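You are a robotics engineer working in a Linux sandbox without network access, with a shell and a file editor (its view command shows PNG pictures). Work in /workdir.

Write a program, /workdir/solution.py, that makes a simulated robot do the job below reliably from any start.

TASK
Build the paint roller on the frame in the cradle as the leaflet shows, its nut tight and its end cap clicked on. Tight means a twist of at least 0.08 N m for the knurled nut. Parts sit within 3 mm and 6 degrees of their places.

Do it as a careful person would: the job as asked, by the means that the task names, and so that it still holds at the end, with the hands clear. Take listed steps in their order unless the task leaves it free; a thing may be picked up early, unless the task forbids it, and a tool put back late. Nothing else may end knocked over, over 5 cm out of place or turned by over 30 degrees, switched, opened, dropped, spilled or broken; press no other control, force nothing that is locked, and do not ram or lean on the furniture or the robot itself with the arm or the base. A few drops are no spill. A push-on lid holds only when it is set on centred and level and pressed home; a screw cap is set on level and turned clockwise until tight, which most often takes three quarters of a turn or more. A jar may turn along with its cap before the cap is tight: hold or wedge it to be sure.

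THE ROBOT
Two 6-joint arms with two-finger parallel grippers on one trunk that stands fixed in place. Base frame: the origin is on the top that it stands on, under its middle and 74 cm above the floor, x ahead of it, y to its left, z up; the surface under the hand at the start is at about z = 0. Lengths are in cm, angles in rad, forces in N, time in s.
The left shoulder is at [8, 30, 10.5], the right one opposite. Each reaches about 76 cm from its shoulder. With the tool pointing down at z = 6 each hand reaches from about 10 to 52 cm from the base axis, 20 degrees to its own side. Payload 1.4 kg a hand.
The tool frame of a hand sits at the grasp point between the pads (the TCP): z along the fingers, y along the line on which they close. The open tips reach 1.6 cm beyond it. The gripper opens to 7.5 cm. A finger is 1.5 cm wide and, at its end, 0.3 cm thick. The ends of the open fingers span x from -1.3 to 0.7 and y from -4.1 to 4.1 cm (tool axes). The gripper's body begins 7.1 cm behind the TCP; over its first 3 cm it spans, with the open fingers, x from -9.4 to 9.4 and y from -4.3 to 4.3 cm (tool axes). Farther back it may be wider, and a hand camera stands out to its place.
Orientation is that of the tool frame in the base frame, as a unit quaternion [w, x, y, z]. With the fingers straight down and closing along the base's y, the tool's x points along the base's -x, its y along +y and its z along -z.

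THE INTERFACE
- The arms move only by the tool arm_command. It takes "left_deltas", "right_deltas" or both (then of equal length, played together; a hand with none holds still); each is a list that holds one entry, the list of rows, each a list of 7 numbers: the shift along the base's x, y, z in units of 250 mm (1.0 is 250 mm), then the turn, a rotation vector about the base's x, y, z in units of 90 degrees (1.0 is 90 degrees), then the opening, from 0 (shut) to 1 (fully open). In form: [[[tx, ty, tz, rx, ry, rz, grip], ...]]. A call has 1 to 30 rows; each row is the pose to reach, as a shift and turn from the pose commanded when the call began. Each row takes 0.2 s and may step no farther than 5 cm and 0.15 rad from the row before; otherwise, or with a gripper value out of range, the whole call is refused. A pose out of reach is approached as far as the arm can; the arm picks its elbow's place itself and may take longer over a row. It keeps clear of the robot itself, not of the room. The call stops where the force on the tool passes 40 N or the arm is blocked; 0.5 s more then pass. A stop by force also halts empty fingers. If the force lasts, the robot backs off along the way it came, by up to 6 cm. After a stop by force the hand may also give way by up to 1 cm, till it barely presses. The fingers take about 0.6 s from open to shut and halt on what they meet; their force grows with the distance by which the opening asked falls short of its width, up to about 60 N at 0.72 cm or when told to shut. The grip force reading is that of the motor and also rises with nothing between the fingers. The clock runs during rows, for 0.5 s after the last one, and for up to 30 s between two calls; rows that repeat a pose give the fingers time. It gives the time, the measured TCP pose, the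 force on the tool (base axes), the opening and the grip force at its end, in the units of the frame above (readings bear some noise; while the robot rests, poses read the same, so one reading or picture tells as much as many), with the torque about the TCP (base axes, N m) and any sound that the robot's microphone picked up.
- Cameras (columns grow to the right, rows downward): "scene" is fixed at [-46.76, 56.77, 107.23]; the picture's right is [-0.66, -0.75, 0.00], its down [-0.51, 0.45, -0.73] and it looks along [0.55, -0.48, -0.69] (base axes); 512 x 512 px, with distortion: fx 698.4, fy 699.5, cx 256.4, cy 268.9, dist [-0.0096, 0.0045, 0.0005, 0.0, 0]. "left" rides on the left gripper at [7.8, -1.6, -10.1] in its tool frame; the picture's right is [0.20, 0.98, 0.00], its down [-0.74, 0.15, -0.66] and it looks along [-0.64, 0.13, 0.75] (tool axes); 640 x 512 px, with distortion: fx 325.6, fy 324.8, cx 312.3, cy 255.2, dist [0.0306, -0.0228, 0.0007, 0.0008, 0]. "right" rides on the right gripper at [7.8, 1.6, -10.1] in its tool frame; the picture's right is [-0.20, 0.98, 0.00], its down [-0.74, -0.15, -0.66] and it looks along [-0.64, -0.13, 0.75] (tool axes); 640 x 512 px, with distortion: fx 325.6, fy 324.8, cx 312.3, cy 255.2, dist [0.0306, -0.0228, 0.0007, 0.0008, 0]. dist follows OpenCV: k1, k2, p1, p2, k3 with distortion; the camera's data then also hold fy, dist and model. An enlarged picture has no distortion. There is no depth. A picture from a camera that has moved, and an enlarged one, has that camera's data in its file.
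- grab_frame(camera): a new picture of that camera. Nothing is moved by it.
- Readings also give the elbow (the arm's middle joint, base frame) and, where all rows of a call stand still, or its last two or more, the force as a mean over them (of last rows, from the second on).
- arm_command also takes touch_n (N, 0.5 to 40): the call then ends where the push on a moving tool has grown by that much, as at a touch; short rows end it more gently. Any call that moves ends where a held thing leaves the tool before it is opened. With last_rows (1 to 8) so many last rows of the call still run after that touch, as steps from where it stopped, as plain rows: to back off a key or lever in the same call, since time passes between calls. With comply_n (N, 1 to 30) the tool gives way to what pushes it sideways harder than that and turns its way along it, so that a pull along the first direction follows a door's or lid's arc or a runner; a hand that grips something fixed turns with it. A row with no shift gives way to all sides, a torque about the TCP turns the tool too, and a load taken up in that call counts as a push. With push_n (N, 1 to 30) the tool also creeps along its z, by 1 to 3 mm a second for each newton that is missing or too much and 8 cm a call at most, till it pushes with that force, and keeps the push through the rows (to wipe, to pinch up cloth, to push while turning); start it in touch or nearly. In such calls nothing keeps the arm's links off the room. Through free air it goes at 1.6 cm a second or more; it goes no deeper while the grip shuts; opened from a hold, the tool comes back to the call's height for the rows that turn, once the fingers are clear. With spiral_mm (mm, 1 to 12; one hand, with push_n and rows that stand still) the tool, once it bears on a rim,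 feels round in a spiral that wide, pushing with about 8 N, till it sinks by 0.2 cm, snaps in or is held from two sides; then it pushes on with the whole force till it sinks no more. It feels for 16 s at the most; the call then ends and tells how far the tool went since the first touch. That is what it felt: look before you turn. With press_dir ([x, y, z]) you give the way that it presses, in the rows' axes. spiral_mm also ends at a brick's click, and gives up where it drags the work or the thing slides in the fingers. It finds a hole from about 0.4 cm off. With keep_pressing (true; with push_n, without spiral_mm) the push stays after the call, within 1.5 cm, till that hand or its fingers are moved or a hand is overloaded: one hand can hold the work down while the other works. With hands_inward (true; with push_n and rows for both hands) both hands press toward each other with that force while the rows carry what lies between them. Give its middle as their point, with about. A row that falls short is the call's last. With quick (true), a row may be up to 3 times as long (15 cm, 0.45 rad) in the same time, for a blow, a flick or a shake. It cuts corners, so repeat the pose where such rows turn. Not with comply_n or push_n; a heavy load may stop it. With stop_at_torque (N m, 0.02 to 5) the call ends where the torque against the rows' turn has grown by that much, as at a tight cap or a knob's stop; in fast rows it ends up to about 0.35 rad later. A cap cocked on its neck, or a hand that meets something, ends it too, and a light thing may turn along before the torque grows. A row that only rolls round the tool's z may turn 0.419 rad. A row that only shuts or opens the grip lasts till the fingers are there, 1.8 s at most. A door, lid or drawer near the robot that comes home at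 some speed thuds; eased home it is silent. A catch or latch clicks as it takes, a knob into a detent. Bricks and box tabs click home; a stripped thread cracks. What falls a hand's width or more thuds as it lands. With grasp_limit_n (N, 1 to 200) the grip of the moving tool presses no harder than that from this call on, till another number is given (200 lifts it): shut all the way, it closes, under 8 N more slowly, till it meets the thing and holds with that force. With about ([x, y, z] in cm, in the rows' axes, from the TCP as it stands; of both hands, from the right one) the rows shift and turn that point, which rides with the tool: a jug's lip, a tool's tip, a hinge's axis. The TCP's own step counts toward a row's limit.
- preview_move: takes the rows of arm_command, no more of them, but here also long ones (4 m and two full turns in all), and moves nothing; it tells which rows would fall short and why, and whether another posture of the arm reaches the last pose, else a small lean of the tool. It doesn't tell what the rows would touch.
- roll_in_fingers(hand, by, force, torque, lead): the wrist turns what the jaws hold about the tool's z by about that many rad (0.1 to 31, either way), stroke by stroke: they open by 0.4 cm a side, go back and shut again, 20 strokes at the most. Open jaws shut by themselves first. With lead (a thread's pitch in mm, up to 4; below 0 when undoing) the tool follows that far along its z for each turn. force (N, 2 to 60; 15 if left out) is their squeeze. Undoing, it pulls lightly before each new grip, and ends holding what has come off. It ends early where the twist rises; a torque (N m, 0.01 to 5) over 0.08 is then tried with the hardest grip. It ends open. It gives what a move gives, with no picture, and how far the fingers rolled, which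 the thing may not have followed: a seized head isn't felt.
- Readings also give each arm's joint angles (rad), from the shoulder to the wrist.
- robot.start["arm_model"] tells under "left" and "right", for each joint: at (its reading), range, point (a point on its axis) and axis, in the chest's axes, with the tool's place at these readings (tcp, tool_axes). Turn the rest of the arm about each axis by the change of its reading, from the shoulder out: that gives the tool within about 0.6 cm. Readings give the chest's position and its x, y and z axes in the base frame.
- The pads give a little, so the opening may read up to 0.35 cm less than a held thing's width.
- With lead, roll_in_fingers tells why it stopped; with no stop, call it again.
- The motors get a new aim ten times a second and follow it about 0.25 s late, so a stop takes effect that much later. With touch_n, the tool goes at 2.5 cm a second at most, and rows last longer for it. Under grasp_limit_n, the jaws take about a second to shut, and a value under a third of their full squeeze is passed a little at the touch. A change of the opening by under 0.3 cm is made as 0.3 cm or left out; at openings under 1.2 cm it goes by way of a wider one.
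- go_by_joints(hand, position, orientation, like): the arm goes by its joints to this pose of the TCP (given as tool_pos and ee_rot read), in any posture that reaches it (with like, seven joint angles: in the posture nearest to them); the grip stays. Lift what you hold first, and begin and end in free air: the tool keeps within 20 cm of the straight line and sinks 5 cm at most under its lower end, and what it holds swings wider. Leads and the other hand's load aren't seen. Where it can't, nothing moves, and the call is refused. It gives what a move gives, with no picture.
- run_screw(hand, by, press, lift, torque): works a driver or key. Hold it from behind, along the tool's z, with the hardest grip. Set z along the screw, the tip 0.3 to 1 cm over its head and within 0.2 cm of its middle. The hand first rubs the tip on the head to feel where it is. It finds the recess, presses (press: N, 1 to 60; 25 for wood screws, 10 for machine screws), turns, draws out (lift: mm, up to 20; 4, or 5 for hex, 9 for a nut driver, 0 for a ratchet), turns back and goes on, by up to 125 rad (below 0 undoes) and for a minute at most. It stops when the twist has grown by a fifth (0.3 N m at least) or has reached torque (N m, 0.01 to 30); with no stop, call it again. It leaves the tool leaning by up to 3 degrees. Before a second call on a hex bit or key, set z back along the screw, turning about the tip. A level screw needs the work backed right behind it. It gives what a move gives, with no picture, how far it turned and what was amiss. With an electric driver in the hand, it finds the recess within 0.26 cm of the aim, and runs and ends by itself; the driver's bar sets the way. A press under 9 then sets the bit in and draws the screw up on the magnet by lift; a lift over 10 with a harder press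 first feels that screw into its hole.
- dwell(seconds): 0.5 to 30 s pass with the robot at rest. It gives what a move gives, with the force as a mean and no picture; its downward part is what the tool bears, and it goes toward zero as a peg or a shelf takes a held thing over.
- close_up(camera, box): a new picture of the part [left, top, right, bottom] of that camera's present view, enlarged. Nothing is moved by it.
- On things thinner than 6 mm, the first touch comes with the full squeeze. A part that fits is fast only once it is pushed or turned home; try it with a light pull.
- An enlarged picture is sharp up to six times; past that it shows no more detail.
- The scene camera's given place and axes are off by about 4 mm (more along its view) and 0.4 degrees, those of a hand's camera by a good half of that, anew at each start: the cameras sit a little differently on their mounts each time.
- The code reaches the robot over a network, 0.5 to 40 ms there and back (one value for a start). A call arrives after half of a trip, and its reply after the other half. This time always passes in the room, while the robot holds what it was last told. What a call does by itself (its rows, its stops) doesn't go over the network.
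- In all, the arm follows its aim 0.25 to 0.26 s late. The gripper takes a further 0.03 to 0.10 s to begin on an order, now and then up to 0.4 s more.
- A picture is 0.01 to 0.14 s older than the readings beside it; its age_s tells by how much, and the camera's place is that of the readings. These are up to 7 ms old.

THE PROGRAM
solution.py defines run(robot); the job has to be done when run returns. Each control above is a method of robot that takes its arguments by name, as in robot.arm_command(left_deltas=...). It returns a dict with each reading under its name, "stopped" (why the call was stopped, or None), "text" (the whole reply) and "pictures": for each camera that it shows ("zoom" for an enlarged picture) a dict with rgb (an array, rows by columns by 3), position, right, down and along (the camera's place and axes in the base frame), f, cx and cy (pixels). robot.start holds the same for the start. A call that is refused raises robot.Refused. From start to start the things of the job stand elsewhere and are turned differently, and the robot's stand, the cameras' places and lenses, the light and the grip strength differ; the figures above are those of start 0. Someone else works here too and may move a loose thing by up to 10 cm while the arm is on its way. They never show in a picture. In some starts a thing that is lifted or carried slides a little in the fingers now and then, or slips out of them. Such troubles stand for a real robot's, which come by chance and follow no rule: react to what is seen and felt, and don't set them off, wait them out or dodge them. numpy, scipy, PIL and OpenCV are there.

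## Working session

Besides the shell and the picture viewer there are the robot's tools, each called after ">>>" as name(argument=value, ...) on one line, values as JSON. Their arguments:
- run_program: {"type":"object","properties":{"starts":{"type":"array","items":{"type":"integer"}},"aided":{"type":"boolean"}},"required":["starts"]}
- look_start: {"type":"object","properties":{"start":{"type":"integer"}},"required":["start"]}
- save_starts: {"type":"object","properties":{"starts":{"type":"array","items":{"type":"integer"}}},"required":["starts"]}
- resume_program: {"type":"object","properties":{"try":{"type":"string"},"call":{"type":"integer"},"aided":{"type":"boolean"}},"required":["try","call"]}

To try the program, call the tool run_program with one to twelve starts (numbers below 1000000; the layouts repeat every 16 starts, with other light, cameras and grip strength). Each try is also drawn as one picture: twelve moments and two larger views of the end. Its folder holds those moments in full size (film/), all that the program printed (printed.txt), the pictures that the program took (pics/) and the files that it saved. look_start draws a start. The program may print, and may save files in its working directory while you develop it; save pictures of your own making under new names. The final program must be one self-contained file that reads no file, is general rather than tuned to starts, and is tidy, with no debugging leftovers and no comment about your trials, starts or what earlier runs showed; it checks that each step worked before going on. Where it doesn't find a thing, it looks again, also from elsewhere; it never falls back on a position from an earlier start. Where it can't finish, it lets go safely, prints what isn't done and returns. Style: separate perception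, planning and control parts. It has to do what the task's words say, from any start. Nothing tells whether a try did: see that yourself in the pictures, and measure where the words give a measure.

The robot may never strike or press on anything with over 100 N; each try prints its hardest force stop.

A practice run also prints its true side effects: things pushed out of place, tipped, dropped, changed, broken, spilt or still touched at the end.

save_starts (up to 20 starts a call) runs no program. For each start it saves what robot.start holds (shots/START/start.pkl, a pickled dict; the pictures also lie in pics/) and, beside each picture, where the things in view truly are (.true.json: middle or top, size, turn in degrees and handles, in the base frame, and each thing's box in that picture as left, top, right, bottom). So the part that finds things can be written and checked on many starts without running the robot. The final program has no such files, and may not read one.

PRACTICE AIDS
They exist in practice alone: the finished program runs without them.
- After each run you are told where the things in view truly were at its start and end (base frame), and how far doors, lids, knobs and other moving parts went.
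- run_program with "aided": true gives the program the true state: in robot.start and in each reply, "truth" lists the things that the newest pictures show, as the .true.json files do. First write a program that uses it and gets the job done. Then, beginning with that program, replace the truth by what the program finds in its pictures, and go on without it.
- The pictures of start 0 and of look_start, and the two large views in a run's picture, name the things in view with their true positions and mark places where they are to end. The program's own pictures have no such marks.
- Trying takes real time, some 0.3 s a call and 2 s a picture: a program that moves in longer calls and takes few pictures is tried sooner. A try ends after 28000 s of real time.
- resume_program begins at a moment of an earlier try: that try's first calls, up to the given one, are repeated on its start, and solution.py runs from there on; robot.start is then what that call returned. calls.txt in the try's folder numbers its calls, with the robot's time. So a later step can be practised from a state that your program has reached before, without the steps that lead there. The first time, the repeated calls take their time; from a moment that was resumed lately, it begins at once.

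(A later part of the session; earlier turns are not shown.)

```bash
cd /workdir && wc -l dev/p*.py && cat dev/p3_models.py
```

```text
  169 dev/p0_geometry.py
  117 dev/p1_kin.py
  230 dev/p2_vision.py
  113 dev/p3_models.py
  200 dev/p4_bench.py
  128 dev/p5_observer.py
  268 dev/p6_planning.py
  200 dev/p7_control.py
  384 dev/p8_job.py
 1809 total


# ======================================================================================
# Perception: what the hand, the cradle and the parts look like
# ======================================================================================

FULL_OPENING = 7.5
SPINDLE_TIP = 16.4
SHOULDER = 4.0
HANDLE = np.array([[x, y, 9.5] for x in np.arange(12.0, 22.0) for y in (-0.8, 0.8)])


def cradle_shape():
    """The cradle: the origin is on the table under the spindle, x along the frame's handle."""
    shape = Shape().box((-3.0, 24.1), (-2.98, 2.98), (0, 1.19))
    for side in (-1, 1):
        ys = (side * 0.345, side * 1.58)
        shape.box((-1.21, 3.6), ys, (1.19, 2.98))
        shape.box((3.6, 7.77), ys, (1.19, 6.99))
        shape.box((7.77, 19.53), ys, (1.19, 2.98))
        shape.box((19.53, 21.5), (side * 1.355, side * 2.18), (8.155, 9.86))
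    shape.box((19.53, 21.5), (-2.18, 2.18), (1.19, 8.155))
    return shape.box((23.09, 24.08), (-2.175, 2.175), (1.19, 9.87))


def frame_shape():
    """The frame's handle and its wire, in the cradle's axes."""
    shape = Shape().lathe([(0.79, 10.81), (1.3, 12.2), (1.3, 21.99), (0.9, 22.96)], (0, 0, 9.486), EX, rims=[0, 3])
    shape.lathe([(0.3, 7.49), (0.3, 10.81)], (0, 0, 9.486), EX, rims=[])
    return shape.lathe([(0.3, 0), (0.3, 7.67)], (4.56, 0, 2.4), (2.93, 0, 7.086), rims=[])


def hand_shape(opening):
    """The gripper in its tool frame; only the fingers' edges are drawn."""
    shape = Shape()
    tip = [(0.68, 0.012, 1.57), (-0.52, 0.012, 1.57), (0.68, 0.29, 1.57), (-0.52, 0.29, 1.57)]
    waist = [(-2.894, 0.078, -1.137), (0.68, 0.775, -1.137), (0.68, 0.078, -1.137), (-2.894, 0.5, -1.137)]
    knee = [(-4.5, 0.1, -2.7), (0.68, 1.425, -2.7), (0.68, 0.1, -2.7), (-4.5, 0.9, -2.7)]
    root = [(-9.4, 0.2, -5.2), (0.68, 2.466, -5.2), (0.68, 0.2, -5.2), (-9.4, 1.5, -5.2)]
    for side in (-1, 1):
        for corners, lines in ((tip + waist, [(0, 1), (0, 2), (1, 4), (2, 5)]), (waist + knee, [(1, 5)]),
                               (knee + root, [(1, 5)])):
            shape.solid((np.array(corners) + [0, opening / 2, 0]) * [1, side, 1], lines)
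        shape.solid([[x, side * (opening / 2 + y), z] for x in (-9.4, 0.7) for y in (0.2, 2.5) for z in (-8.7, -5.2)])
    shape.solid([[x, y, z] for x in (-9.5, 0.7) for y in (-4.3, 4.3) for z in (-8.7, -6.3)])
    return shape


def wrist_solids(camera):
    """What lies behind the palm: the motor, the wrist, and the camera with its stalk."""
    cube = np.array([[x, y, z] for x in (-1, 1) for y in (-1, 1) for z in (-1, 1)], float)
    back = camera[:3, 3] - camera[:3, 2]
    motor = np.vstack([ring(3.2, -8.7, 8), ring(4.5, -22, 8)]) - 4.3 * EX
    return [Hull(motor), Hull(back + 1.6 * cube @ camera[:3, :3].T), Hull(np.vstack([back + cube, cube + [-2, 0, -13]]))]


def disc(radius, bottom, top, lower_chamfer, upper_chamfer):
    """The profile of a cylinder with chamfered rims, as (radius, height) pairs."""
    profile = [(radius - lower_chamfer, bottom), (radius, bottom + lower_chamfer),
               (radius, top - upper_chamfer), (radius - upper_chamfer, top)]
    return list(dict.fromkeys(profile))


class Kind:
    """A sort of part, made of round bodies; the origin is under its middle.

    openings: the radii of the circles in its top;
    fingertips: how high above the origin the fingers end; width: what they then close on;
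    squeeze: their force; least_tilt: their slant, in degrees;
    entry: the height at which it has to be centred to go on; bias: how far outward it is then aimed;
    seat: its final height, unless it is stacked; proud: how far above that it rests until it is turned or pressed;
    reversible: either end may be on top; upright: the kind that this is, if it stands on its head.
    """

    def __init__(self, name, colour, bodies, openings, fingertips, width, squeeze=35, least_tilt=16,
                 entry=SPINDLE_TIP, bias=-0.05, seat=None, proud=0.0, reversible=True, upright=None):
        self.name, self.colour, self.fingertips, self.width = name, colour, fingertips, width
        self.squeeze, self.least_tilt, self.entry, self.bias = squeeze, least_tilt, entry, bias
        self.seat, self.proud, self.reversible, self.upright = seat, proud, reversible and not upright, upright or self
        self.radius, self.height = np.vstack(bodies).max(0)
        self.tall = bool(self.height > 2 * self.radius)
        self.hull = Hull(np.vstack([ring(r, h, 10) for r, h in np.vstack(bodies)]))
        self.shape = Shape()
        for profile in bodies:
            self.shape.lathe(profile)
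        for radius in openings:
            self.shape.circle(radius, self.height)

    def resting(self, foot, heading=0.0, pitch=0.0):
        """The pose of such a part on the table, pitched toward a heading; by a quarter turn it lies."""
        middle = foot + (self.radius * abs(math.sin(pitch)) + self.height / 2 * abs(math.cos(pitch))) * EZ
        return pose(middle, turn(heading * EZ) @ turn(pitch * EY)) @ raised(-self.height / 2)


COLLAR = Kind("collar", "black", [disc(0.9, 0, 0.9, 0.08, 0.08)], [0.415], 0.15, 1.8)
FLANGED_HUB = Kind("flanged hub", "white", [disc(2.4, 0, 0.4, 0.08, 0.08), disc(1.85, 0.4, 1.8, 0, 0.15)], [0.415], 0.6, 3.7,
                   bias=0.02, reversible=False)
CAGE = Kind("cage", "green", [disc(1.8, 0, 0.25, 0.08, 0), disc(1.765, 0.25, 4.55, 0, 0), disc(1.8, 4.55, 4.8, 0, 0.08)],
            [0.415], 1.8, 3.6, least_tilt=19)
PLAIN_HUB = Kind("plain hub", "white", [disc(1.85, 0, 1.4, 0.2, 0.2)], [0.415], 0.2, 3.7)
NUT = Kind("nut", "yellow", [disc(1.235, 0, 1.1, 0.08, 0.08)], [0.43], 0.15, 2.5, bias=-0.12, proud=0.65)
SLEEVE = Kind("sleeve", "yellow", [disc(2.8, 0, 10.2, 0.45, 0.45)], [2.0, 2.11], 4.2, 5.6,
              squeeze=15, least_tilt=25, entry=12.9, seat=5.2)
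CAP = Kind("end cap", "black", [disc(2.3, 0, 0.8, 0.08, 0.1), [(2.215, 1.05), (1.6, 1.2)]], [], 0.15, 4.6,
           bias=-0.13, seat=15.5, proud=0.1, reversible=False)
UPTURNED_HUB = Kind("flanged hub", "white", [disc(1.85, 0, 1.4, 0.15, 0), disc(2.4, 1.4, 1.8, 0.08, 0.08)], [0.415], 0.7, 4.8,
                    upright=FLANGED_HUB)
UPTURNED_CAP = Kind("end cap", "black", [[(1.6, 0), (2.215, 0.15)], disc(2.3, 0.4, 1.2, 0.1, 0.08)], [0.415], 0.15, 4.6, upright=CAP)
LOOK_ALIKES = [(FLANGED_HUB, UPTURNED_HUB, PLAIN_HUB), (CAP, UPTURNED_CAP)]
CRADLE = cradle_shape()
FRAME = frame_shape()
SPINDLE = Shape().lathe([(0.292, 14.0), (0.292, SPINDLE_TIP - 0.1), (0.2, SPINDLE_TIP)], rims=[0, 2])
SPINDLE.lathe([(0.302, SHOULDER), (0.302, 14.0)], rims=[])
```

```bash
cd /workdir && cat dev/p4_bench.py
```

```text
# ======================================================================================
# Perception: finding the cradle, the leaflet and the parts on the table
# ======================================================================================

def table_grid(step, xs=(4, 57), ys=(-37, 37)):
    return np.stack(np.meshgrid(np.arange(*xs, step), np.arange(*ys, step), 0.0), -1).reshape(-1, 3)


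def colour_masks(view):
    """Which pixels have which colour, judged against the table's."""
    points = table_grid(1.5, (10, 46), (-28, 28))
    colours, shown = view.sample(view.smooth, points)
    shown &= view.uncovered(points, [], 0.2)
    woody = shown & (colours[:, 0] > 1.25 * colours[:, 2] + 4) & (colours[:, 0] > colours[:, 1])
    table = np.median(colours[woody] if woody.any() else colours, axis=0)
    red, light, blue = np.log((view.smooth + 8) / (table + 8)).transpose(2, 0, 1)
    warm, cool = red - light, blue - light
    grey = cool - 0.1 * light
    return {"table": (np.abs(grey) < 0.1) & (np.abs(warm) < 0.07) & (light > -0.8),
            "black": (light < -0.55) & ((grey > 0.1) | (light < -1.1)) & (warm > -0.35) & (warm < 0.1),
            "white": (light > -0.55) & (grey > 0.11) & (warm > -0.35),
            "green": (warm < -0.4) & (cool < 0.25),
            "yellow": (cool < -0.22) & (warm < -0.33 * cool) & (warm > -0.25)}


def silhouette_match(view, masks, kind, middles, axis):
    """How well a part's colour fills its outline at each place and ends there, on bare table; 1 at best."""
    eye = unit(view.camera[:3, 3] - middles)
    axis = axis * np.where(eye @ axis < 0, -1, 1)[:, None]
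    across = unit(np.cross(axis, eye))
    axes = np.stack([np.cross(across, axis), across, axis], 1)

    def share(mask, *points):
        return np.logical_and(*view.sample(mask, middles[:, None] + np.vstack(points) @ axes)).mean(1)

    around = np.linspace(-1, 1, 7) * QUARTER
    near, far = np.c_[np.cos(around), np.sin(around), 0 * around], np.c_[-np.cos(around), np.sin(around), 0 * around]
    circle, top = np.vstack([near, far[1:-1]]), kind.height / 2 * EZ
    core, beyond = kind.width / 2 - max(0.3, 0.1 * kind.width), kind.radius + 0.35
    colour, end = masks[kind.colour], top + 0.25 * kind.tall * EZ
    wall = share(colour, (core + kind.radius - kind.width / 2) * near - 0.9 * top + 0.1 * EZ, core * near)
    if kind.tall:
        wall = np.maximum(wall, share(colour, (kind.radius - 0.35) * circle + top))
    lid = share(~masks["table"] if kind.tall else colour, core * circle + 0.92 * top)
    outside = share(~colour, beyond * near - end, beyond * near[[0, -1]], beyond * far + end)
    bare = share(masks["table"], (kind.radius + 1) * near - end)
    return (wall + lid) / 2 - 2 * (1 - outside) - np.maximum(0.5 - bare, 0)


class Part:
    """A loose part: the place on the table under its middle and, if it has fallen over, the heading of its axis."""

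    def __init__(self, kind, foot, lying=None):
        self.kind, self.foot, self.lying = kind, foot, lying

    @property
    def placed(self):
        return self.kind.resting(self.foot) if self.lying is None else self.kind.resting(self.foot, self.lying, QUARTER)

    def matches(self, other):
        if self.kind.upright is not other.kind.upright or math.dist(self.foot, other.foot) > 1.5:
            return False
        return abs(self.placed[:3, 2] @ other.placed[:3, 2]) > math.cos(25 * DEG)


class Bench:
    """What is known of the table.

    cradle, spindle and leaflet are poses; stack lists the kind and height of each part on the spindle.
    """

    def __init__(self):
        self.cradle = self.spindle = self.leaflet = None
        self.cradle_support = 0.6
        self.stack, self.loose, self.mistaken = [], [], []

    @property
    def covers(self):
        return [(FRAME, self.cradle), *((kind.shape, self.spindle @ raised(height)) for kind, height in self.stack)]

    def loose_of(self, kind):
        return [part for part in self.loose if part.kind.upright is kind]

    def correct(self, part, seen):
        """Takes in what a close look at a part has shown there: some part, or None."""
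        self.loose.remove(part)
        if seen is None or not seen.matches(part):
            self.mistaken.append(part)
        if seen is not None:
            if seen.kind.upright is not part.kind.upright:
                self.loose = [other for other in self.loose if other.kind.upright is not seen.kind.upright]
            self.loose.append(Part(seen.kind, seen.foot * [1, 1, 0], seen.lying))

    def find_cradle(self, view):
        """Looks for the green handle all over the table, then for the cradle's edges around it."""
        green = colour_masks(view)["green"]
        places = table_grid(1.0, (15, 60))
        places = places[np.logical_and(*view.sample(green, places + HANDLE[0, 2] * EZ))]
        middle, guesses = HANDLE.mean(0) * [1, 1, 0], []
        beside = np.vstack([(HANDLE - middle) * [1, 3, 1], (HANDLE[[0, 1, -2, -1]] - middle) * [1.8, 1, 1]])
        for heading in np.arange(-180, 180, 6) * DEG if len(places) else []:
            axes = turn(heading * EZ)
            on, off = (view.sample(green, places[:, None] + points @ axes.T)[0].mean(1) for points in (HANDLE - middle, beside))
            guesses.append(((on - off).max(), pose(places[(on - off).argmax()] - axes @ middle, axes)))
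        for _, guess in sorted(guesses, key=lambda guess: -guess[0])[:6]:
            spread = np.c_[spread_about(pose(middle), (0.7, 0.7, 0), (0, 0, 3 * DEG)), view.doubt_of(guess)]
            placed, support = fit(view, CRADLE, guess, spread, [(FRAME, guess)], [(HANDLE, green)])
            if support > self.cradle_support:
                self.cradle_support = support
                self.cradle = self.spindle = pose(placed[:3, 3] * [1, 1, 0], turn(math.atan2(placed[1, 0], placed[0, 0]) * EZ))

    def register(self, view):
        """Corrects a view's camera by the cradle in it; tells whether that worked."""
        ends = carry(self.cradle, np.linspace(0, 23, 12)[:, None] * EX + EZ)
        if (view.sample(view.rgb, ends)[1] & view.uncovered(ends, [], 0)).mean() < 0.3:
            return False
        patches = [(HANDLE, colour_masks(view)["green"])]
        placed, support = fit(view, CRADLE, self.cradle, view.doubt_of(self.cradle), self.covers, patches)
        if support > 0.55:
            view.camera = self.cradle @ inverse(placed) @ view.camera
        return support > 0.55

    def find_leaflet(self, views):
        """The line beyond the cradle where the wood gives way to white; x points across it."""
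        cells = table_grid(0.5, (30, 75), (-30, 30))
        white, wood = np.zeros((2, len(cells)))
        for view in views:
            masks, free = colour_masks(view), view.uncovered(cells, [(CRADLE, self.cradle), *self.covers], 0.2)
            white += free & np.logical_and(*view.sample(masks["white"], cells))
            wood += free & np.logical_and(*view.sample(masks["table"], cells))
        paper = (white - wood) / (white + wood + 1)

        def contrast(line):
            across = carry(inverse(line), cells)[:, 0]
            return paper[np.abs(across - 1.5) < 1.5].sum() - paper[np.abs(across + 1.5) < 1.5].sum()

        self.leaflet = max((self.cradle @ pose(x * EX, turn(heading * EZ)) for x in np.arange(24, 45, 0.5)
                            for heading in np.arange(-20, 21, 2) * DEG), key=contrast)

    def find_parts(self, views, kinds, least_merit):
        """Brings the loose parts up to date and returns the kinds that are missing.

        kinds has one entry for each part that there should be.  One clear view gives a merit of 1.
        """
        masks = [colour_masks(view) for view in views]
        found = [entry for kind in dict.fromkeys(kinds) for entry in self._with_memory(kind, self._sightings(views, masks, kind))]
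        missing, self.loose = list(kinds), []
        for merit, part in sorted(((merit - self._against(views, masks, part), part) for merit, part in found), key=lambda entry: -entry[0]):
            gaps = [math.dist(part.foot, other.foot) - other.kind.radius for other in self.loose]
            if merit > least_merit and part.kind.upright in missing and min(gaps, default=math.inf) > part.kind.radius - 0.5:
                missing.remove(part.kind.upright)
                self.loose.append(part)
        return missing

    def _sightings(self, views, masks, kind):
        """The parts of this kind that the views seem to show, with their merits."""
        feet = table_grid(0.3)
        feet = feet[carry(inverse(self.leaflet), feet)[:, 0] < -kind.radius]
        sightings = []
        for postures, weight in (([None], 1.0), (np.arange(0, 180, 10 if kind.tall else 20) * DEG, 0.8))[:1 + kind.reversible]:
            merits = weight * sum(self._merits(view, mask, kind, postures, feet) for view, mask in zip(views, masks))
            while merits.max() > 0.25:
                posture, cell = np.unravel_index(merits.argmax(), merits.shape)
                close = np.linalg.norm(feet - feet[cell], axis=1) < 1.5
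                foot = np.average(feet[close], 0, merits[posture, close] ** 2)
                sightings.append((merits.max(), Part(kind, foot, postures[posture])))
                merits[:, close] = 0
        return sightings

    def _merits(self, view, masks, kind, postures, feet):
        """How much one view speaks for a part in each of these postures at each of these places."""
        poses = [Part(kind, np.zeros(3), posture).placed for posture in postures]
        middles = feet + carry(poses[0], kind.height / 2 * EZ)
        rim = unit((view.camera[:3, 3] - feet) * [1, 1, 0]) * (kind.width / 2 - 0.3)
        probes = [middles + rim, middles + rim + (kind.height / 2 - 0.2) * EZ] if postures[0] is None else [middles]
        cells = np.flatnonzero(np.logical_and(*view.sample(masks[kind.colour], np.array(probes))).any(0))
        matches = np.array([silhouette_match(view, masks, kind, middles[cells], placed[:3, 2]) for placed in poses])
        cells, matches = cells[matches.max(0) > 0.4], matches[:, matches.max(0) > 0.4]
        merits = np.zeros((len(poses), len(feet)))
        merits[:, cells] = np.maximum(matches - 0.4, 0) / 0.6 * view.uncovered(middles[cells], [(CRADLE, self.cradle), *self.covers], 0.1)
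        return merits

    def _with_memory(self, kind, sightings):
        """A part that is known already counts for almost as much as one clear view."""
        for known in self.loose_of(kind):
            merit, seen = next((entry for entry in sightings if entry[1].matches(known)), (0.0, known))
            sightings = [entry for entry in sightings if entry[1] is not seen]
            sightings.append((merit + 0.9, Part(known.kind, (known.foot + merit * seen.foot) / (1 + merit), seen.lying)))
        return sightings

    def _against(self, views, masks, part):
        """What speaks against a part: views of bare table in its place, and close looks that found nothing there."""
        kind = part.kind
        heights = [kind.height] if part.lying is None else np.array([0.15, 0.5, 0.85]) * kind.height
        face = carry(part.placed, np.vstack([ring(share * kind.width / 2, z, 10) for share in (0.4, 0.8) for z in heights]))
        faces = face + np.vstack([np.zeros(3), ring(0.4, 0, 6), ring(0.9, 0, 10)])[:, None]
        bare = np.array([np.logical_and(*view.sample(mask["table"], faces)).mean(1).min() for view, mask in zip(views, masks)])
        return np.clip(4 * (bare - 0.3), 0, 2).sum() + 0.5 * sum(map(part.matches, self.mistaken))
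```

```bash
cd /workdir && cat dev/p5_observer.py dev/p6_planning.py
```

```text
# ======================================================================================
# Perception: measuring with the hands' cameras
# ======================================================================================

class Load:
    """A part in the fingers and its pose in the tool frame."""

    def __init__(self, kind, placed):
        self.kind, self.placed = kind, placed


class Observer:
    """Takes the pictures, and by them keeps the bench, the arms' errors and their loads up to date."""

    FOUND = 0.39

    def __init__(self, link, bench):
        self.link, self.bench = link, bench
        self.scene_lens = View(link.reading["pictures"]["scene"])

    def scene(self):
        lens = self.scene_lens
        view = self.link.picture("scene", lens.box_around(carry(inverse(lens.camera), (28, 0, 3)), 72))
        if self.bench.cradle is not None:
            self.bench.register(view)
        return view

    def calibrate(self, arm):
        """Finds how the camera sits on the hand, from the fingers in its picture."""
        view = self.link.picture(arm.side)
        view.camera = np.eye(4)
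        placed, support = fit(view, hand_shape(arm.opening), inverse(arm.mount), spread_about(arm.mount, 0.25, 0.15 * DEG))
        if support > self.FOUND:
            arm.mount = inverse(placed)

    def picture(self, arm, centre=None, width=None):
        """A picture of the hand's camera: all of it, or so many cm around a point, enlarged."""
        box = None if centre is None else arm.lens.box_around(carry(inverse(arm.tool @ arm.mount), centre), width)
        view = self.link.picture(arm.side, box)
        view.camera = arm.tool @ arm.mount
        view.covers = [(hand_shape(arm.opening), inverse(arm.mount))]
        return view

    def anchor(self, arm, angles, view):
        """Learns from the cradle in a hand's picture where that hand truly was."""
        view.camera = arm.tool_at(angles) @ arm.mount
        view.doubt = carry_twists(inverse(arm.mount), arm.errors.spread(angles))
        if self.bench.register(view):
            arm.errors.learn(angles, inverse(arm.chain.forward(angles)[0]) @ view.camera @ inverse(arm.mount))
        return view

    def sight(self, arm):
        view = self.picture(arm)
        view.covers += [(arm.load.kind.shape, inverse(arm.mount) @ arm.load.placed)] if arm.load else []
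        return self.anchor(arm, arm.angles, view)

    def _close_up(self, arm, kind, placed):
        return self.picture(arm, carry(placed, kind.height / 2 * EZ), 1.25 * max(kind.height, 2 * kind.radius) + 2)

    def _fit_part(self, view, kind, expected, spreads, covers=()):
        """A part's pose, or None, and its support.  Each later spread is wider and has to fit clearly better."""
        fits = [fit(view, kind.shape, expected, spread, covers) for spread in spreads]
        placed, support = fits[np.argmax([support - 0.06 * rank for rank, (_, support) in enumerate(fits)])]
        return placed if support > self.FOUND else None, support

    def _on_table(self, view, part, doubts):
        """The part as it exactly stands or lies, or None, and its support."""
        site, swing = inverse(part.placed) @ pose(part.foot), 0 if part.lying is None else 20 * DEG
        spreads = [spread_about(site, (shift, shift, min(shift, 0.3)), (0.3 * DEG, 0.3 * DEG, swing * shift)) for shift in doubts]
        placed, support = self._fit_part(view, part.kind, part.placed, spreads, [(CRADLE, self.bench.cradle), *self.bench.covers])
        if placed is None:
            return None, support
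        return Part(part.kind, (placed @ site)[:3, 3], None if part.lying is None else math.atan2(placed[1, 2], placed[0, 2])), support

    def identify(self, arm, part):
        """What a close look shows in a part's place: that part, one that looks like it, or None."""
        view = self._close_up(arm, part.kind, part.placed)
        best, most = self._on_table(view, part, (0.3, 0.75))
        kinds = next((group for group in LOOK_ALIKES if part.kind in group), [part.kind])
        others = [Part(kind, part.foot) for kind in kinds if kind is not part.kind or part.lying is not None]
        if part.kind.reversible and most < 0.65:
            others += [Part(part.kind, part.foot, heading) for heading in np.arange(0, 180, 30) * DEG]
        most += 0.05
        for other in others:
            seen, support = self._on_table(view, other, (0.6,))
            if support > most:
                best, most = seen, support
        return best

    def locate(self, arm, part):
        """The part as it is seen from close by; None if it has gone."""
        return self._on_table(self._close_up(arm, part.kind, part.placed), part, (0.12, 0.3))[0]

    def offered(self, arm, kind, expected, doubt):
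        """The pose of a part that the other hand holds out; None if it is not there."""
        spreads = [spread_about(raised(kind.height / 2), doubt, (5 * DEG * doubt, 5 * DEG * doubt, 0))]
        return self._fit_part(self._close_up(arm, kind, expected), kind, expected, spreads)[0]

    def check_load(self, arm):
        """Measures how the part lies in the fingers; tells whether it is there."""
        load = arm.load
        pinch = raised(min(load.kind.height / 2 + load.kind.fingertips / 2, load.kind.fingertips + 1.5))
        spreads = [spread_about(pinch, (shift, 0.04, shift), (0.5 * DEG, angle, 0)) for shift, angle in ((0.12, 1.5 * DEG), (0.45, 7 * DEG))]
        expected = arm.tool @ load.placed
        placed = self._fit_part(self._close_up(arm, load.kind, expected), load.kind, expected, spreads)[0]
        if placed is not None:
            load.placed = inverse(arm.tool) @ placed
        return placed is not None

    def check_spindle(self, arm, kind, placed):
        """Measures how the spindle leans, since the frame has play in the cradle; a part may hide some of it."""
        bench = self.bench
        view = self.picture(arm, carry(bench.spindle, (SPINDLE_TIP - 1.1) * EZ), 6)
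        spread = spread_about(raised(6), (0.1, 0.03, 0.02), (0.8 * DEG, 0.3 * DEG, 0))
        spindle, support = fit(view, SPINDLE, bench.cradle, spread, [*bench.covers, (kind.shape, placed)])
        if support > self.FOUND:
            bench.spindle = spindle

    def height_on_spindle(self, arm, kind, expected):
        """How high a part sits on the spindle, if that is near the expected height; else None."""
        if expected + kind.height < SPINDLE_TIP - 0.5:
            self.check_spindle(arm, kind, self.bench.spindle @ raised(expected))
        spindle, spreads = self.bench.spindle, [spread_about(np.eye(4), (0.06, 0.06, 0.3), (DEG, DEG, 0))]
        view = self._close_up(arm, kind, spindle @ raised(expected))
        placed = self._fit_part(view, kind, spindle @ raised(expected), spreads, [*self.bench.covers, (SPINDLE, spindle)])[0]
        return None if placed is None else placed[2, 3]


# ======================================================================================
# Planning: grasps and ways that keep clear of everything
# ======================================================================================

ORDER = [COLLAR, FLANGED_HUB, CAGE, PLAIN_HUB, COLLAR, NUT, SLEEVE, CAP]
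FINGER_ROOM = 1.9

# Poses of the left hand as position, tilt and roll in degrees; the right hand mirrors them.
PARK = ((23, 39, 21), 26, 0)
LOOKOUTS = [((22, 26, 21), 26, 40), ((16, 14, 21), 26, 0), ((22, 7, 22), 22, -20), ((34, 12, 20), 19, 35), ((24, 36, 21), 24, 100)]
FURTHER_LOOKOUTS = [((36, 22, 20), 19, 100), ((36, 22, 20), 19, 0), ((26, 14, 21), 22, -90)]


def tool_axes(heading, tilt):
    """The fingers point down, leaning by the tilt toward the heading."""
    return turn(heading * EZ) @ turn(-tilt * EY) @ np.diag([-1.0, 1.0, -1.0])


def fingertip_pose(point, heading, tilt):
    """The tool's pose that has the fingers' lowest corners on either side of a point."""
    axes = tool_axes(heading, tilt)
    return pose(point - axes @ [0.68 if tilt >= 0 else -0.52, 0, 1.57], axes)


def hold(kind, tilt):
    """The pose in the tool frame that a part is to have between the pads."""
    behind = math.copysign(0.45 if kind.height < 2 else 0.2, tilt)
    return inverse(fingertip_pose(np.array([-behind, 0, kind.fingertips]), 0, tilt))


def cylinder_points(radius, bottom, top, step=0.8):
    count = max(6, round(2 * math.pi * radius / step))
    sides = [ring(radius, z, count) for z in np.linspace(bottom, top, math.ceil((top - bottom) / step) + 1)]
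    return np.vstack(sides + [ring(radius / 2, z, count // 2) for z in (bottom, top)])


TRUNK_POINTS = np.vstack([cylinder_points(*size, 1.2) for size in ((5.4, 0, 5.5), (3.8, 5.5, 11), (2.4, 11, 35))])
LEAFLET_POINTS = np.array([[0.5 * z, y, z] for y in np.arange(-33, 33, 1.5) for z in np.arange(0, 27, 1.5)])
CRADLE_POINTS = np.vstack([*(np.linspace(a, b, 2 + int(math.dist(a, b) / 0.7)) for a, b in CRADLE.lines),
                           cylinder_points(0.3, 3, SPINDLE_TIP),
                           carry(pose((7.5, 0, 9.5), turn_onto(EZ, EX)), cylinder_points(1.3, 0, 15.5))])


class Grasp:
    """A way to take a part from the table.

    The part starts nearer to one finger by off_centre.  A grasp that is not final does not suit the
    spindle and only serves to stand the part up or to bring it to a better place.
    """

    def __init__(self, arm, part, heading, tilt, off_centre=0.0, final=False):
        kind = part.kind
        self.arm, self.heading, self.tilt, self.final = arm, heading, tilt, final
        self.opening = kind.width + FINGER_ROOM
        if part.lying is None:
            self.from_foot = inverse(pose(off_centre * EY) @ hold(kind, tilt))
            self.away, self.hover = EZ, kind.height - kind.fingertips + 2
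        else:
            self.from_foot = fingertip_pose(np.array([-1.4 * kind.tall * math.sin(tilt), 0, max(kind.radius - 1.1, 0.2)]), 0, tilt)
            self.away, self.hover = -self.from_foot[:3, 2], max(kind.height, 2 * kind.radius) + 1.5

    def _heading_at(self, part):
        return self.heading + (0 if part.lying is None else math.remainder(part.lying - self.heading, math.pi))

    def tool(self, part, distance=0.0):
        """The tool's pose at the part, or so far back on its way there."""
        return pose(part.foot, turn(self._heading_at(part) * EZ)) @ pose(distance * self.away) @ self.from_foot

    def load(self, part, tool):
        """What the hand holds once it has closed at this pose."""
        placed = inverse(tool) @ part.kind.resting(part.foot, self._heading_at(part), 0 if part.lying is None else QUARTER)
        placed = pose(rotation=turn_onto(placed[:3, 1], EY)) @ placed
        placed[1, 3] = 0
        return Load(part.kind, placed)

    def resembles(self, other):
        return self.arm is other.arm and math.hypot(self.heading - other.heading, 2 * self.tilt - 2 * other.tilt) < 15 * DEG


class Space:
    """The room that one hand, with what it holds, has among the points around it and over the table."""

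    CRUISING_HEIGHTS = (0, 14, 18, 22, 26, 30)

    def __init__(self, arm, points, opening):
        self.arm, self.points = arm, points
        self.solids = hand_shape(opening).solids + wrist_solids(arm.mount)
        self.corners = np.vstack([solid.corners for solid in self.solids])
        self.back = self.corners[self.corners[:, 2] < -2]
        if arm.load:
            self.solids.append(Hull(carry(arm.load.placed, arm.load.kind.hull.corners)))
            self.corners = np.vstack([self.corners, self.solids[-1].corners])

    def clearance(self, tool):
        """The least gap, up to 4 cm; that between the table and the fingers' ends or their load does not count."""
        near, least = carry(inverse(tool), self.points), min(4.0, carry(tool, self.back)[:, 2].min())
        for solid in self.solids:
            inside = ((near > solid.corners.min(0) - least) & (near < solid.corners.max(0) + least)).all(1)
            if inside.any():
                least = min(least, solid.clearance(near[inside]).min())
        return least

    def lowest(self, tool):
        return carry(tool, self.corners)[:, 2].min()

    def gaps(self, path):
        return np.array([min(self.clearance(tool), self.lowest(tool)) for tool in map(self.arm.tool_at, path)])

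    def routes(self, goal):
        """Free paths of joint angles from where the arm is, up, across and down to the goal; the best first."""
        ends = [self.arm.angles, goal]
        least = min(0.4, *self.gaps(ends) - 0.2)
        for slope in (0, 0.7):
            columns, found = [self._column(angles, slope) for angles in ends], []
            for height in self.CRUISING_HEIGHTS:
                up, down = ([angles for z, angles in column if z <= height] for column in columns)
                path = self._leg(up) + self._leg(np.linspace(up[-1], down[-1], 7)) + self._leg(down[::-1]) or [goal]
                gaps = self.gaps(path)
                if gaps.min() > least:
                    found.append(((np.maximum(2.5 - gaps, 0) ** 2).sum() + 0.03 * len(path), path))
            yield from (path for _, path in sorted(found, key=lambda entry: entry[0]))

    def _column(self, angles, slope):
        """Heights and joint angles above a posture, which counts as height 0, sloping away from the shoulder."""
        tool, column = self.arm.tool_at(angles), [(0, angles)]
        upward = turn(self.arm.chain.bearing(tool[:3, 3]) * EZ) @ [slope, 0, 1]
        for z in range(2 * math.ceil(tool[2, 3] / 2 + 0.25), self.CRUISING_HEIGHTS[-1] + 1, 2):
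            column.append((z, self.arm.angles_toward(pose((z - tool[2, 3]) * upward) @ tool, column[-1][1], 3 * DEG)))
        return column

    def _leg(self, stops):
        """Even steps through joint angles, slower at both ends."""
        tools = [self.arm.chain.forward(angles)[0] for angles in stops]
        moves = np.reshape([untwist(inverse(a) @ b) for a, b in zip(tools, tools[1:])], (-1, 2, 3))
        marks = np.r_[0, np.cumsum((np.linalg.norm(moves, axis=2) / [2.5, 0.085]).max(1))]
        if marks[-1] < 0.02:
            return []
        return list(np.transpose([np.interp(marks[-1] * eased(marks[-1]), marks, joint) for joint in np.transpose(stops)]))


class Planner:
    """Chooses poses and paths from what is known of the bench."""

    def __init__(self, bench, arms):
        self.bench, self.arms = bench, arms

    def space(self, arm, opening, without=None):
        bench, points = self.bench, [TRUNK_POINTS]
        if bench.leaflet is not None:
            points += [carry(bench.cradle, CRADLE_POINTS), carry(bench.leaflet, LEAFLET_POINTS)]
            points += [carry(bench.spindle, cylinder_points(kind.radius, z, z + kind.height)) for kind, z in bench.stack]
            points += [carry(part.placed, cylinder_points(part.kind.radius, 0, part.kind.height)) for part in bench.loose if part is not without]
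        return Space(arm, np.vstack(points), opening)

    def lookout(self, arm, position, tilt, roll):
        position = np.multiply(position, [1, arm.sign, 1])
        return pose(position, tool_axes(arm.chain.bearing(position), tilt * DEG) @ turn(arm.sign * roll * DEG * EZ))

    def spindle_lookout(self, arm, aside):
        heading = arm.chain.bearing(self.bench.spindle[:3, 3]) + aside
        return pose(carry(self.bench.spindle, 20 * EZ) - turn(heading * EZ) @ (4 * EX), tool_axes(heading, 22 * DEG))

    def on_spindle(self, arm, placed, height, turned=0.0, offset=(0, 0)):
        """The tool's pose that has a part, with this pose in the tool frame, on the spindle's line."""
        foot = carry(self.bench.spindle, height * EZ)
        axes = turn_onto(EZ, self.bench.spindle[:3, 2]) @ turn((arm.chain.bearing(foot) + turned) * EZ)
        return pose(foot + axes @ [*offset, 0], axes) @ inverse(placed)

    def reaches(self, arm, tool, margin=4 * DEG):
        return arm.chain.margin(arm.angles_for(tool)) > margin

    def least_tilt(self, arm, kind):
        """The wrist can't point straight down above the spindle, so the part is held at a slant."""
        tilts = np.arange(kind.least_tilt, 35, 2) * DEG
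        return next((tilt for tilt in tilts if self.reaches(arm, self.on_spindle(arm, hold(kind, tilt), SPINDLE_TIP + 2))), tilts[-1])

    def grasp_clearance(self, space, grasp, part):
        return min(space.clearance(grasp.tool(part, distance)) for distance in (0, 1.5, 3.5, 6, 9))

    def grasps(self, part, tried):
        """The ways to take a part, the best first; the costly checks are made only when their turn comes."""
        queue, spaces = [], {}
        for arm in (arm for arm in self.arms if arm.sign * part.foot[1] > -11):
            spaces[arm] = self.space(arm, part.kind.width + FINGER_ROOM, part)
            for cost, grasp in (self._upright_grasps if part.lying is None else self._lying_grasps)(arm, part):
                cost += 0.04 * max(0, -arm.sign * part.foot[1]) + 0.5 * sum(map(grasp.resembles, tried))
                queue.append((cost, len(queue), False, grasp))
        heapq.heapify(queue)
        while queue:
            cost, number, checked, grasp = heapq.heappop(queue)
            if checked:
                yield grasp
                continue
            clearance = self.grasp_clearance(spaces[grasp.arm], grasp, part)
            if clearance > 0.25 and self.reaches(grasp.arm, grasp.tool(part)) and self.reaches(grasp.arm, grasp.tool(part, grasp.hover), -10 * DEG):
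                heapq.heappush(queue, (cost + max(0, 1.2 - clearance) + 0.4 * max(0, 2.5 - clearance), number, True, grasp))

    def _upright_grasps(self, arm, part):
        least, bearing = self.least_tilt(arm, part.kind), arm.chain.bearing(part.foot)
        for extra, aside, off_centre in itertools.product(np.array([0, 5, 10, 15, -10, -20, -30]) * DEG, np.arange(-105, 106, 7.5) * DEG,
                                                          (0,) if part.kind.tall else (0, -0.45, 0.45)):
            cost = 0.35 * abs(aside) + 0.8 * abs(off_centre) + (4 * extra if extra >= 0 else 1.3 - extra / 2)
            yield cost, Grasp(arm, part, bearing + aside, least + extra, off_centre, extra >= 0 and part.kind.upright is part.kind)

    def _lying_grasps(self, arm, part):
        """A steep slant lets the hand stand the part up; else it is first laid down in a better way."""
        bearing = arm.chain.bearing(part.foot)
        for end, tilt in itertools.product((0, math.pi), np.array([46, -35, 30, 15, 0, -15]) * DEG):
            aside = math.remainder(part.lying + end - bearing, 2 * math.pi)
            yield 0.35 * abs(aside) + 2 * (abs(tilt) < 33 * DEG), Grasp(arm, part, bearing + aside, tilt)

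    def free_spots(self, arm):
        """Where the held part may go, in easy reach and far from all else, and the tool's pose there.

        It stands if it can; failing that, a flat part leans so that it settles on its face, and a tall one lies.
        """
        kind, space = arm.load.kind, self.space(arm, arm.opening + FINGER_ROOM)
        spots = table_grid(2.0, (26, 41), (8, 25)) * [1, arm.sign, 1]
        room = np.linalg.norm(spots[:, None, :2] - space.points[:, :2], axis=2).min(1)
        for lean, end in itertools.product((0, 90) if kind.tall else (0, 20, -20, 40, -40), (0, 180)[:1 + kind.reversible]):
            for spot, aside in itertools.product(spots[np.argsort(-room)[:40]], np.array([0, -45, 45, -90, 90]) * DEG):
                heading = arm.chain.bearing(spot) + aside
                tool = kind.resting(spot, heading, (lean + end) * DEG) @ inverse(arm.load.placed)
                tool = raised(-space.lowest(tool)) @ tool
                if tool[2, 2] < -0.45 and space.clearance(tool) > 0.8 and all(self.reaches(arm, raised(z) @ tool) for z in (0, 2)):
                    yield Part(kind, spot, heading if lean == 90 else None), tool

    def handover(self, giver, taker):
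        """The pose in the air at which one hand best holds out a part and the other takes it, crosswise, by its other end."""
        kind = giver.load.kind.upright
        held = giver.load.placed @ pose(kind.height * EZ, turn(math.pi * EY))
        best = (5 * DEG, None)
        for heading, tilt, roll, cross in itertools.product((60, 90), (75, 95, 115), (-60, -30, 0, 30, 60), (-90, 90)):
            axes = tool_axes(-giver.sign * heading * DEG, tilt * DEG) @ turn(roll * DEG * EZ)
            tool = pose(carry(self.bench.cradle, (7, 0, 29)), axes)
            placed = tool @ held @ pose(rotation=turn(cross * DEG * EZ))
            poses = [(giver, tool), *((taker, placed @ raised(back) @ inverse(hold(kind, 16 * DEG))) for back in (0, 7))]
            margin = min(arm.chain.margin(arm.angles_for(target)) for arm, target in poses)
            if margin > best[0]:
                best = margin, (tool, placed)
        return best[1]

    def seat(self, kind):
        """The height at which a part's underside belongs."""
        return kind.seat or SHOULDER + sum(lower.height for lower, _ in self.bench.stack)

    def release_height(self, arm, rest):
        """How far down the hand can take a part before the palm nears the spindle's tip."""
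        palm, tip = hand_shape(FULL_OPENING).solids[-1], carry(self.bench.spindle, SPINDLE_TIP * EZ)
        height = SPINDLE_TIP - 0.6
        while height > rest and palm.clearance(carry(inverse(self.on_spindle(arm, arm.load.placed, height)), tip)) > 1.0:
            height -= 0.1
        return max(height, rest)

    def sweep(self, arm, placed, height):
        """How far the hand can swing around the spindle, clockwise and back."""
        angles = np.arange(68, 19, -6) * DEG
        return [side * next((angle for angle in angles if self.reaches(arm, self.on_spindle(arm, placed, height, side * angle))), angles[-1])
                for side in (-1, 1)]

    def swing(self, arm, placed, height, start, end):
        """The joint angles along an arc around the spindle."""
        path = [arm.angles]
        for share in eased(abs(end - start) / 0.095):
            path.append(arm.angles_toward(self.on_spindle(arm, placed, height, start + share * (end - start)), path[-1]))
        return path[1:]
```

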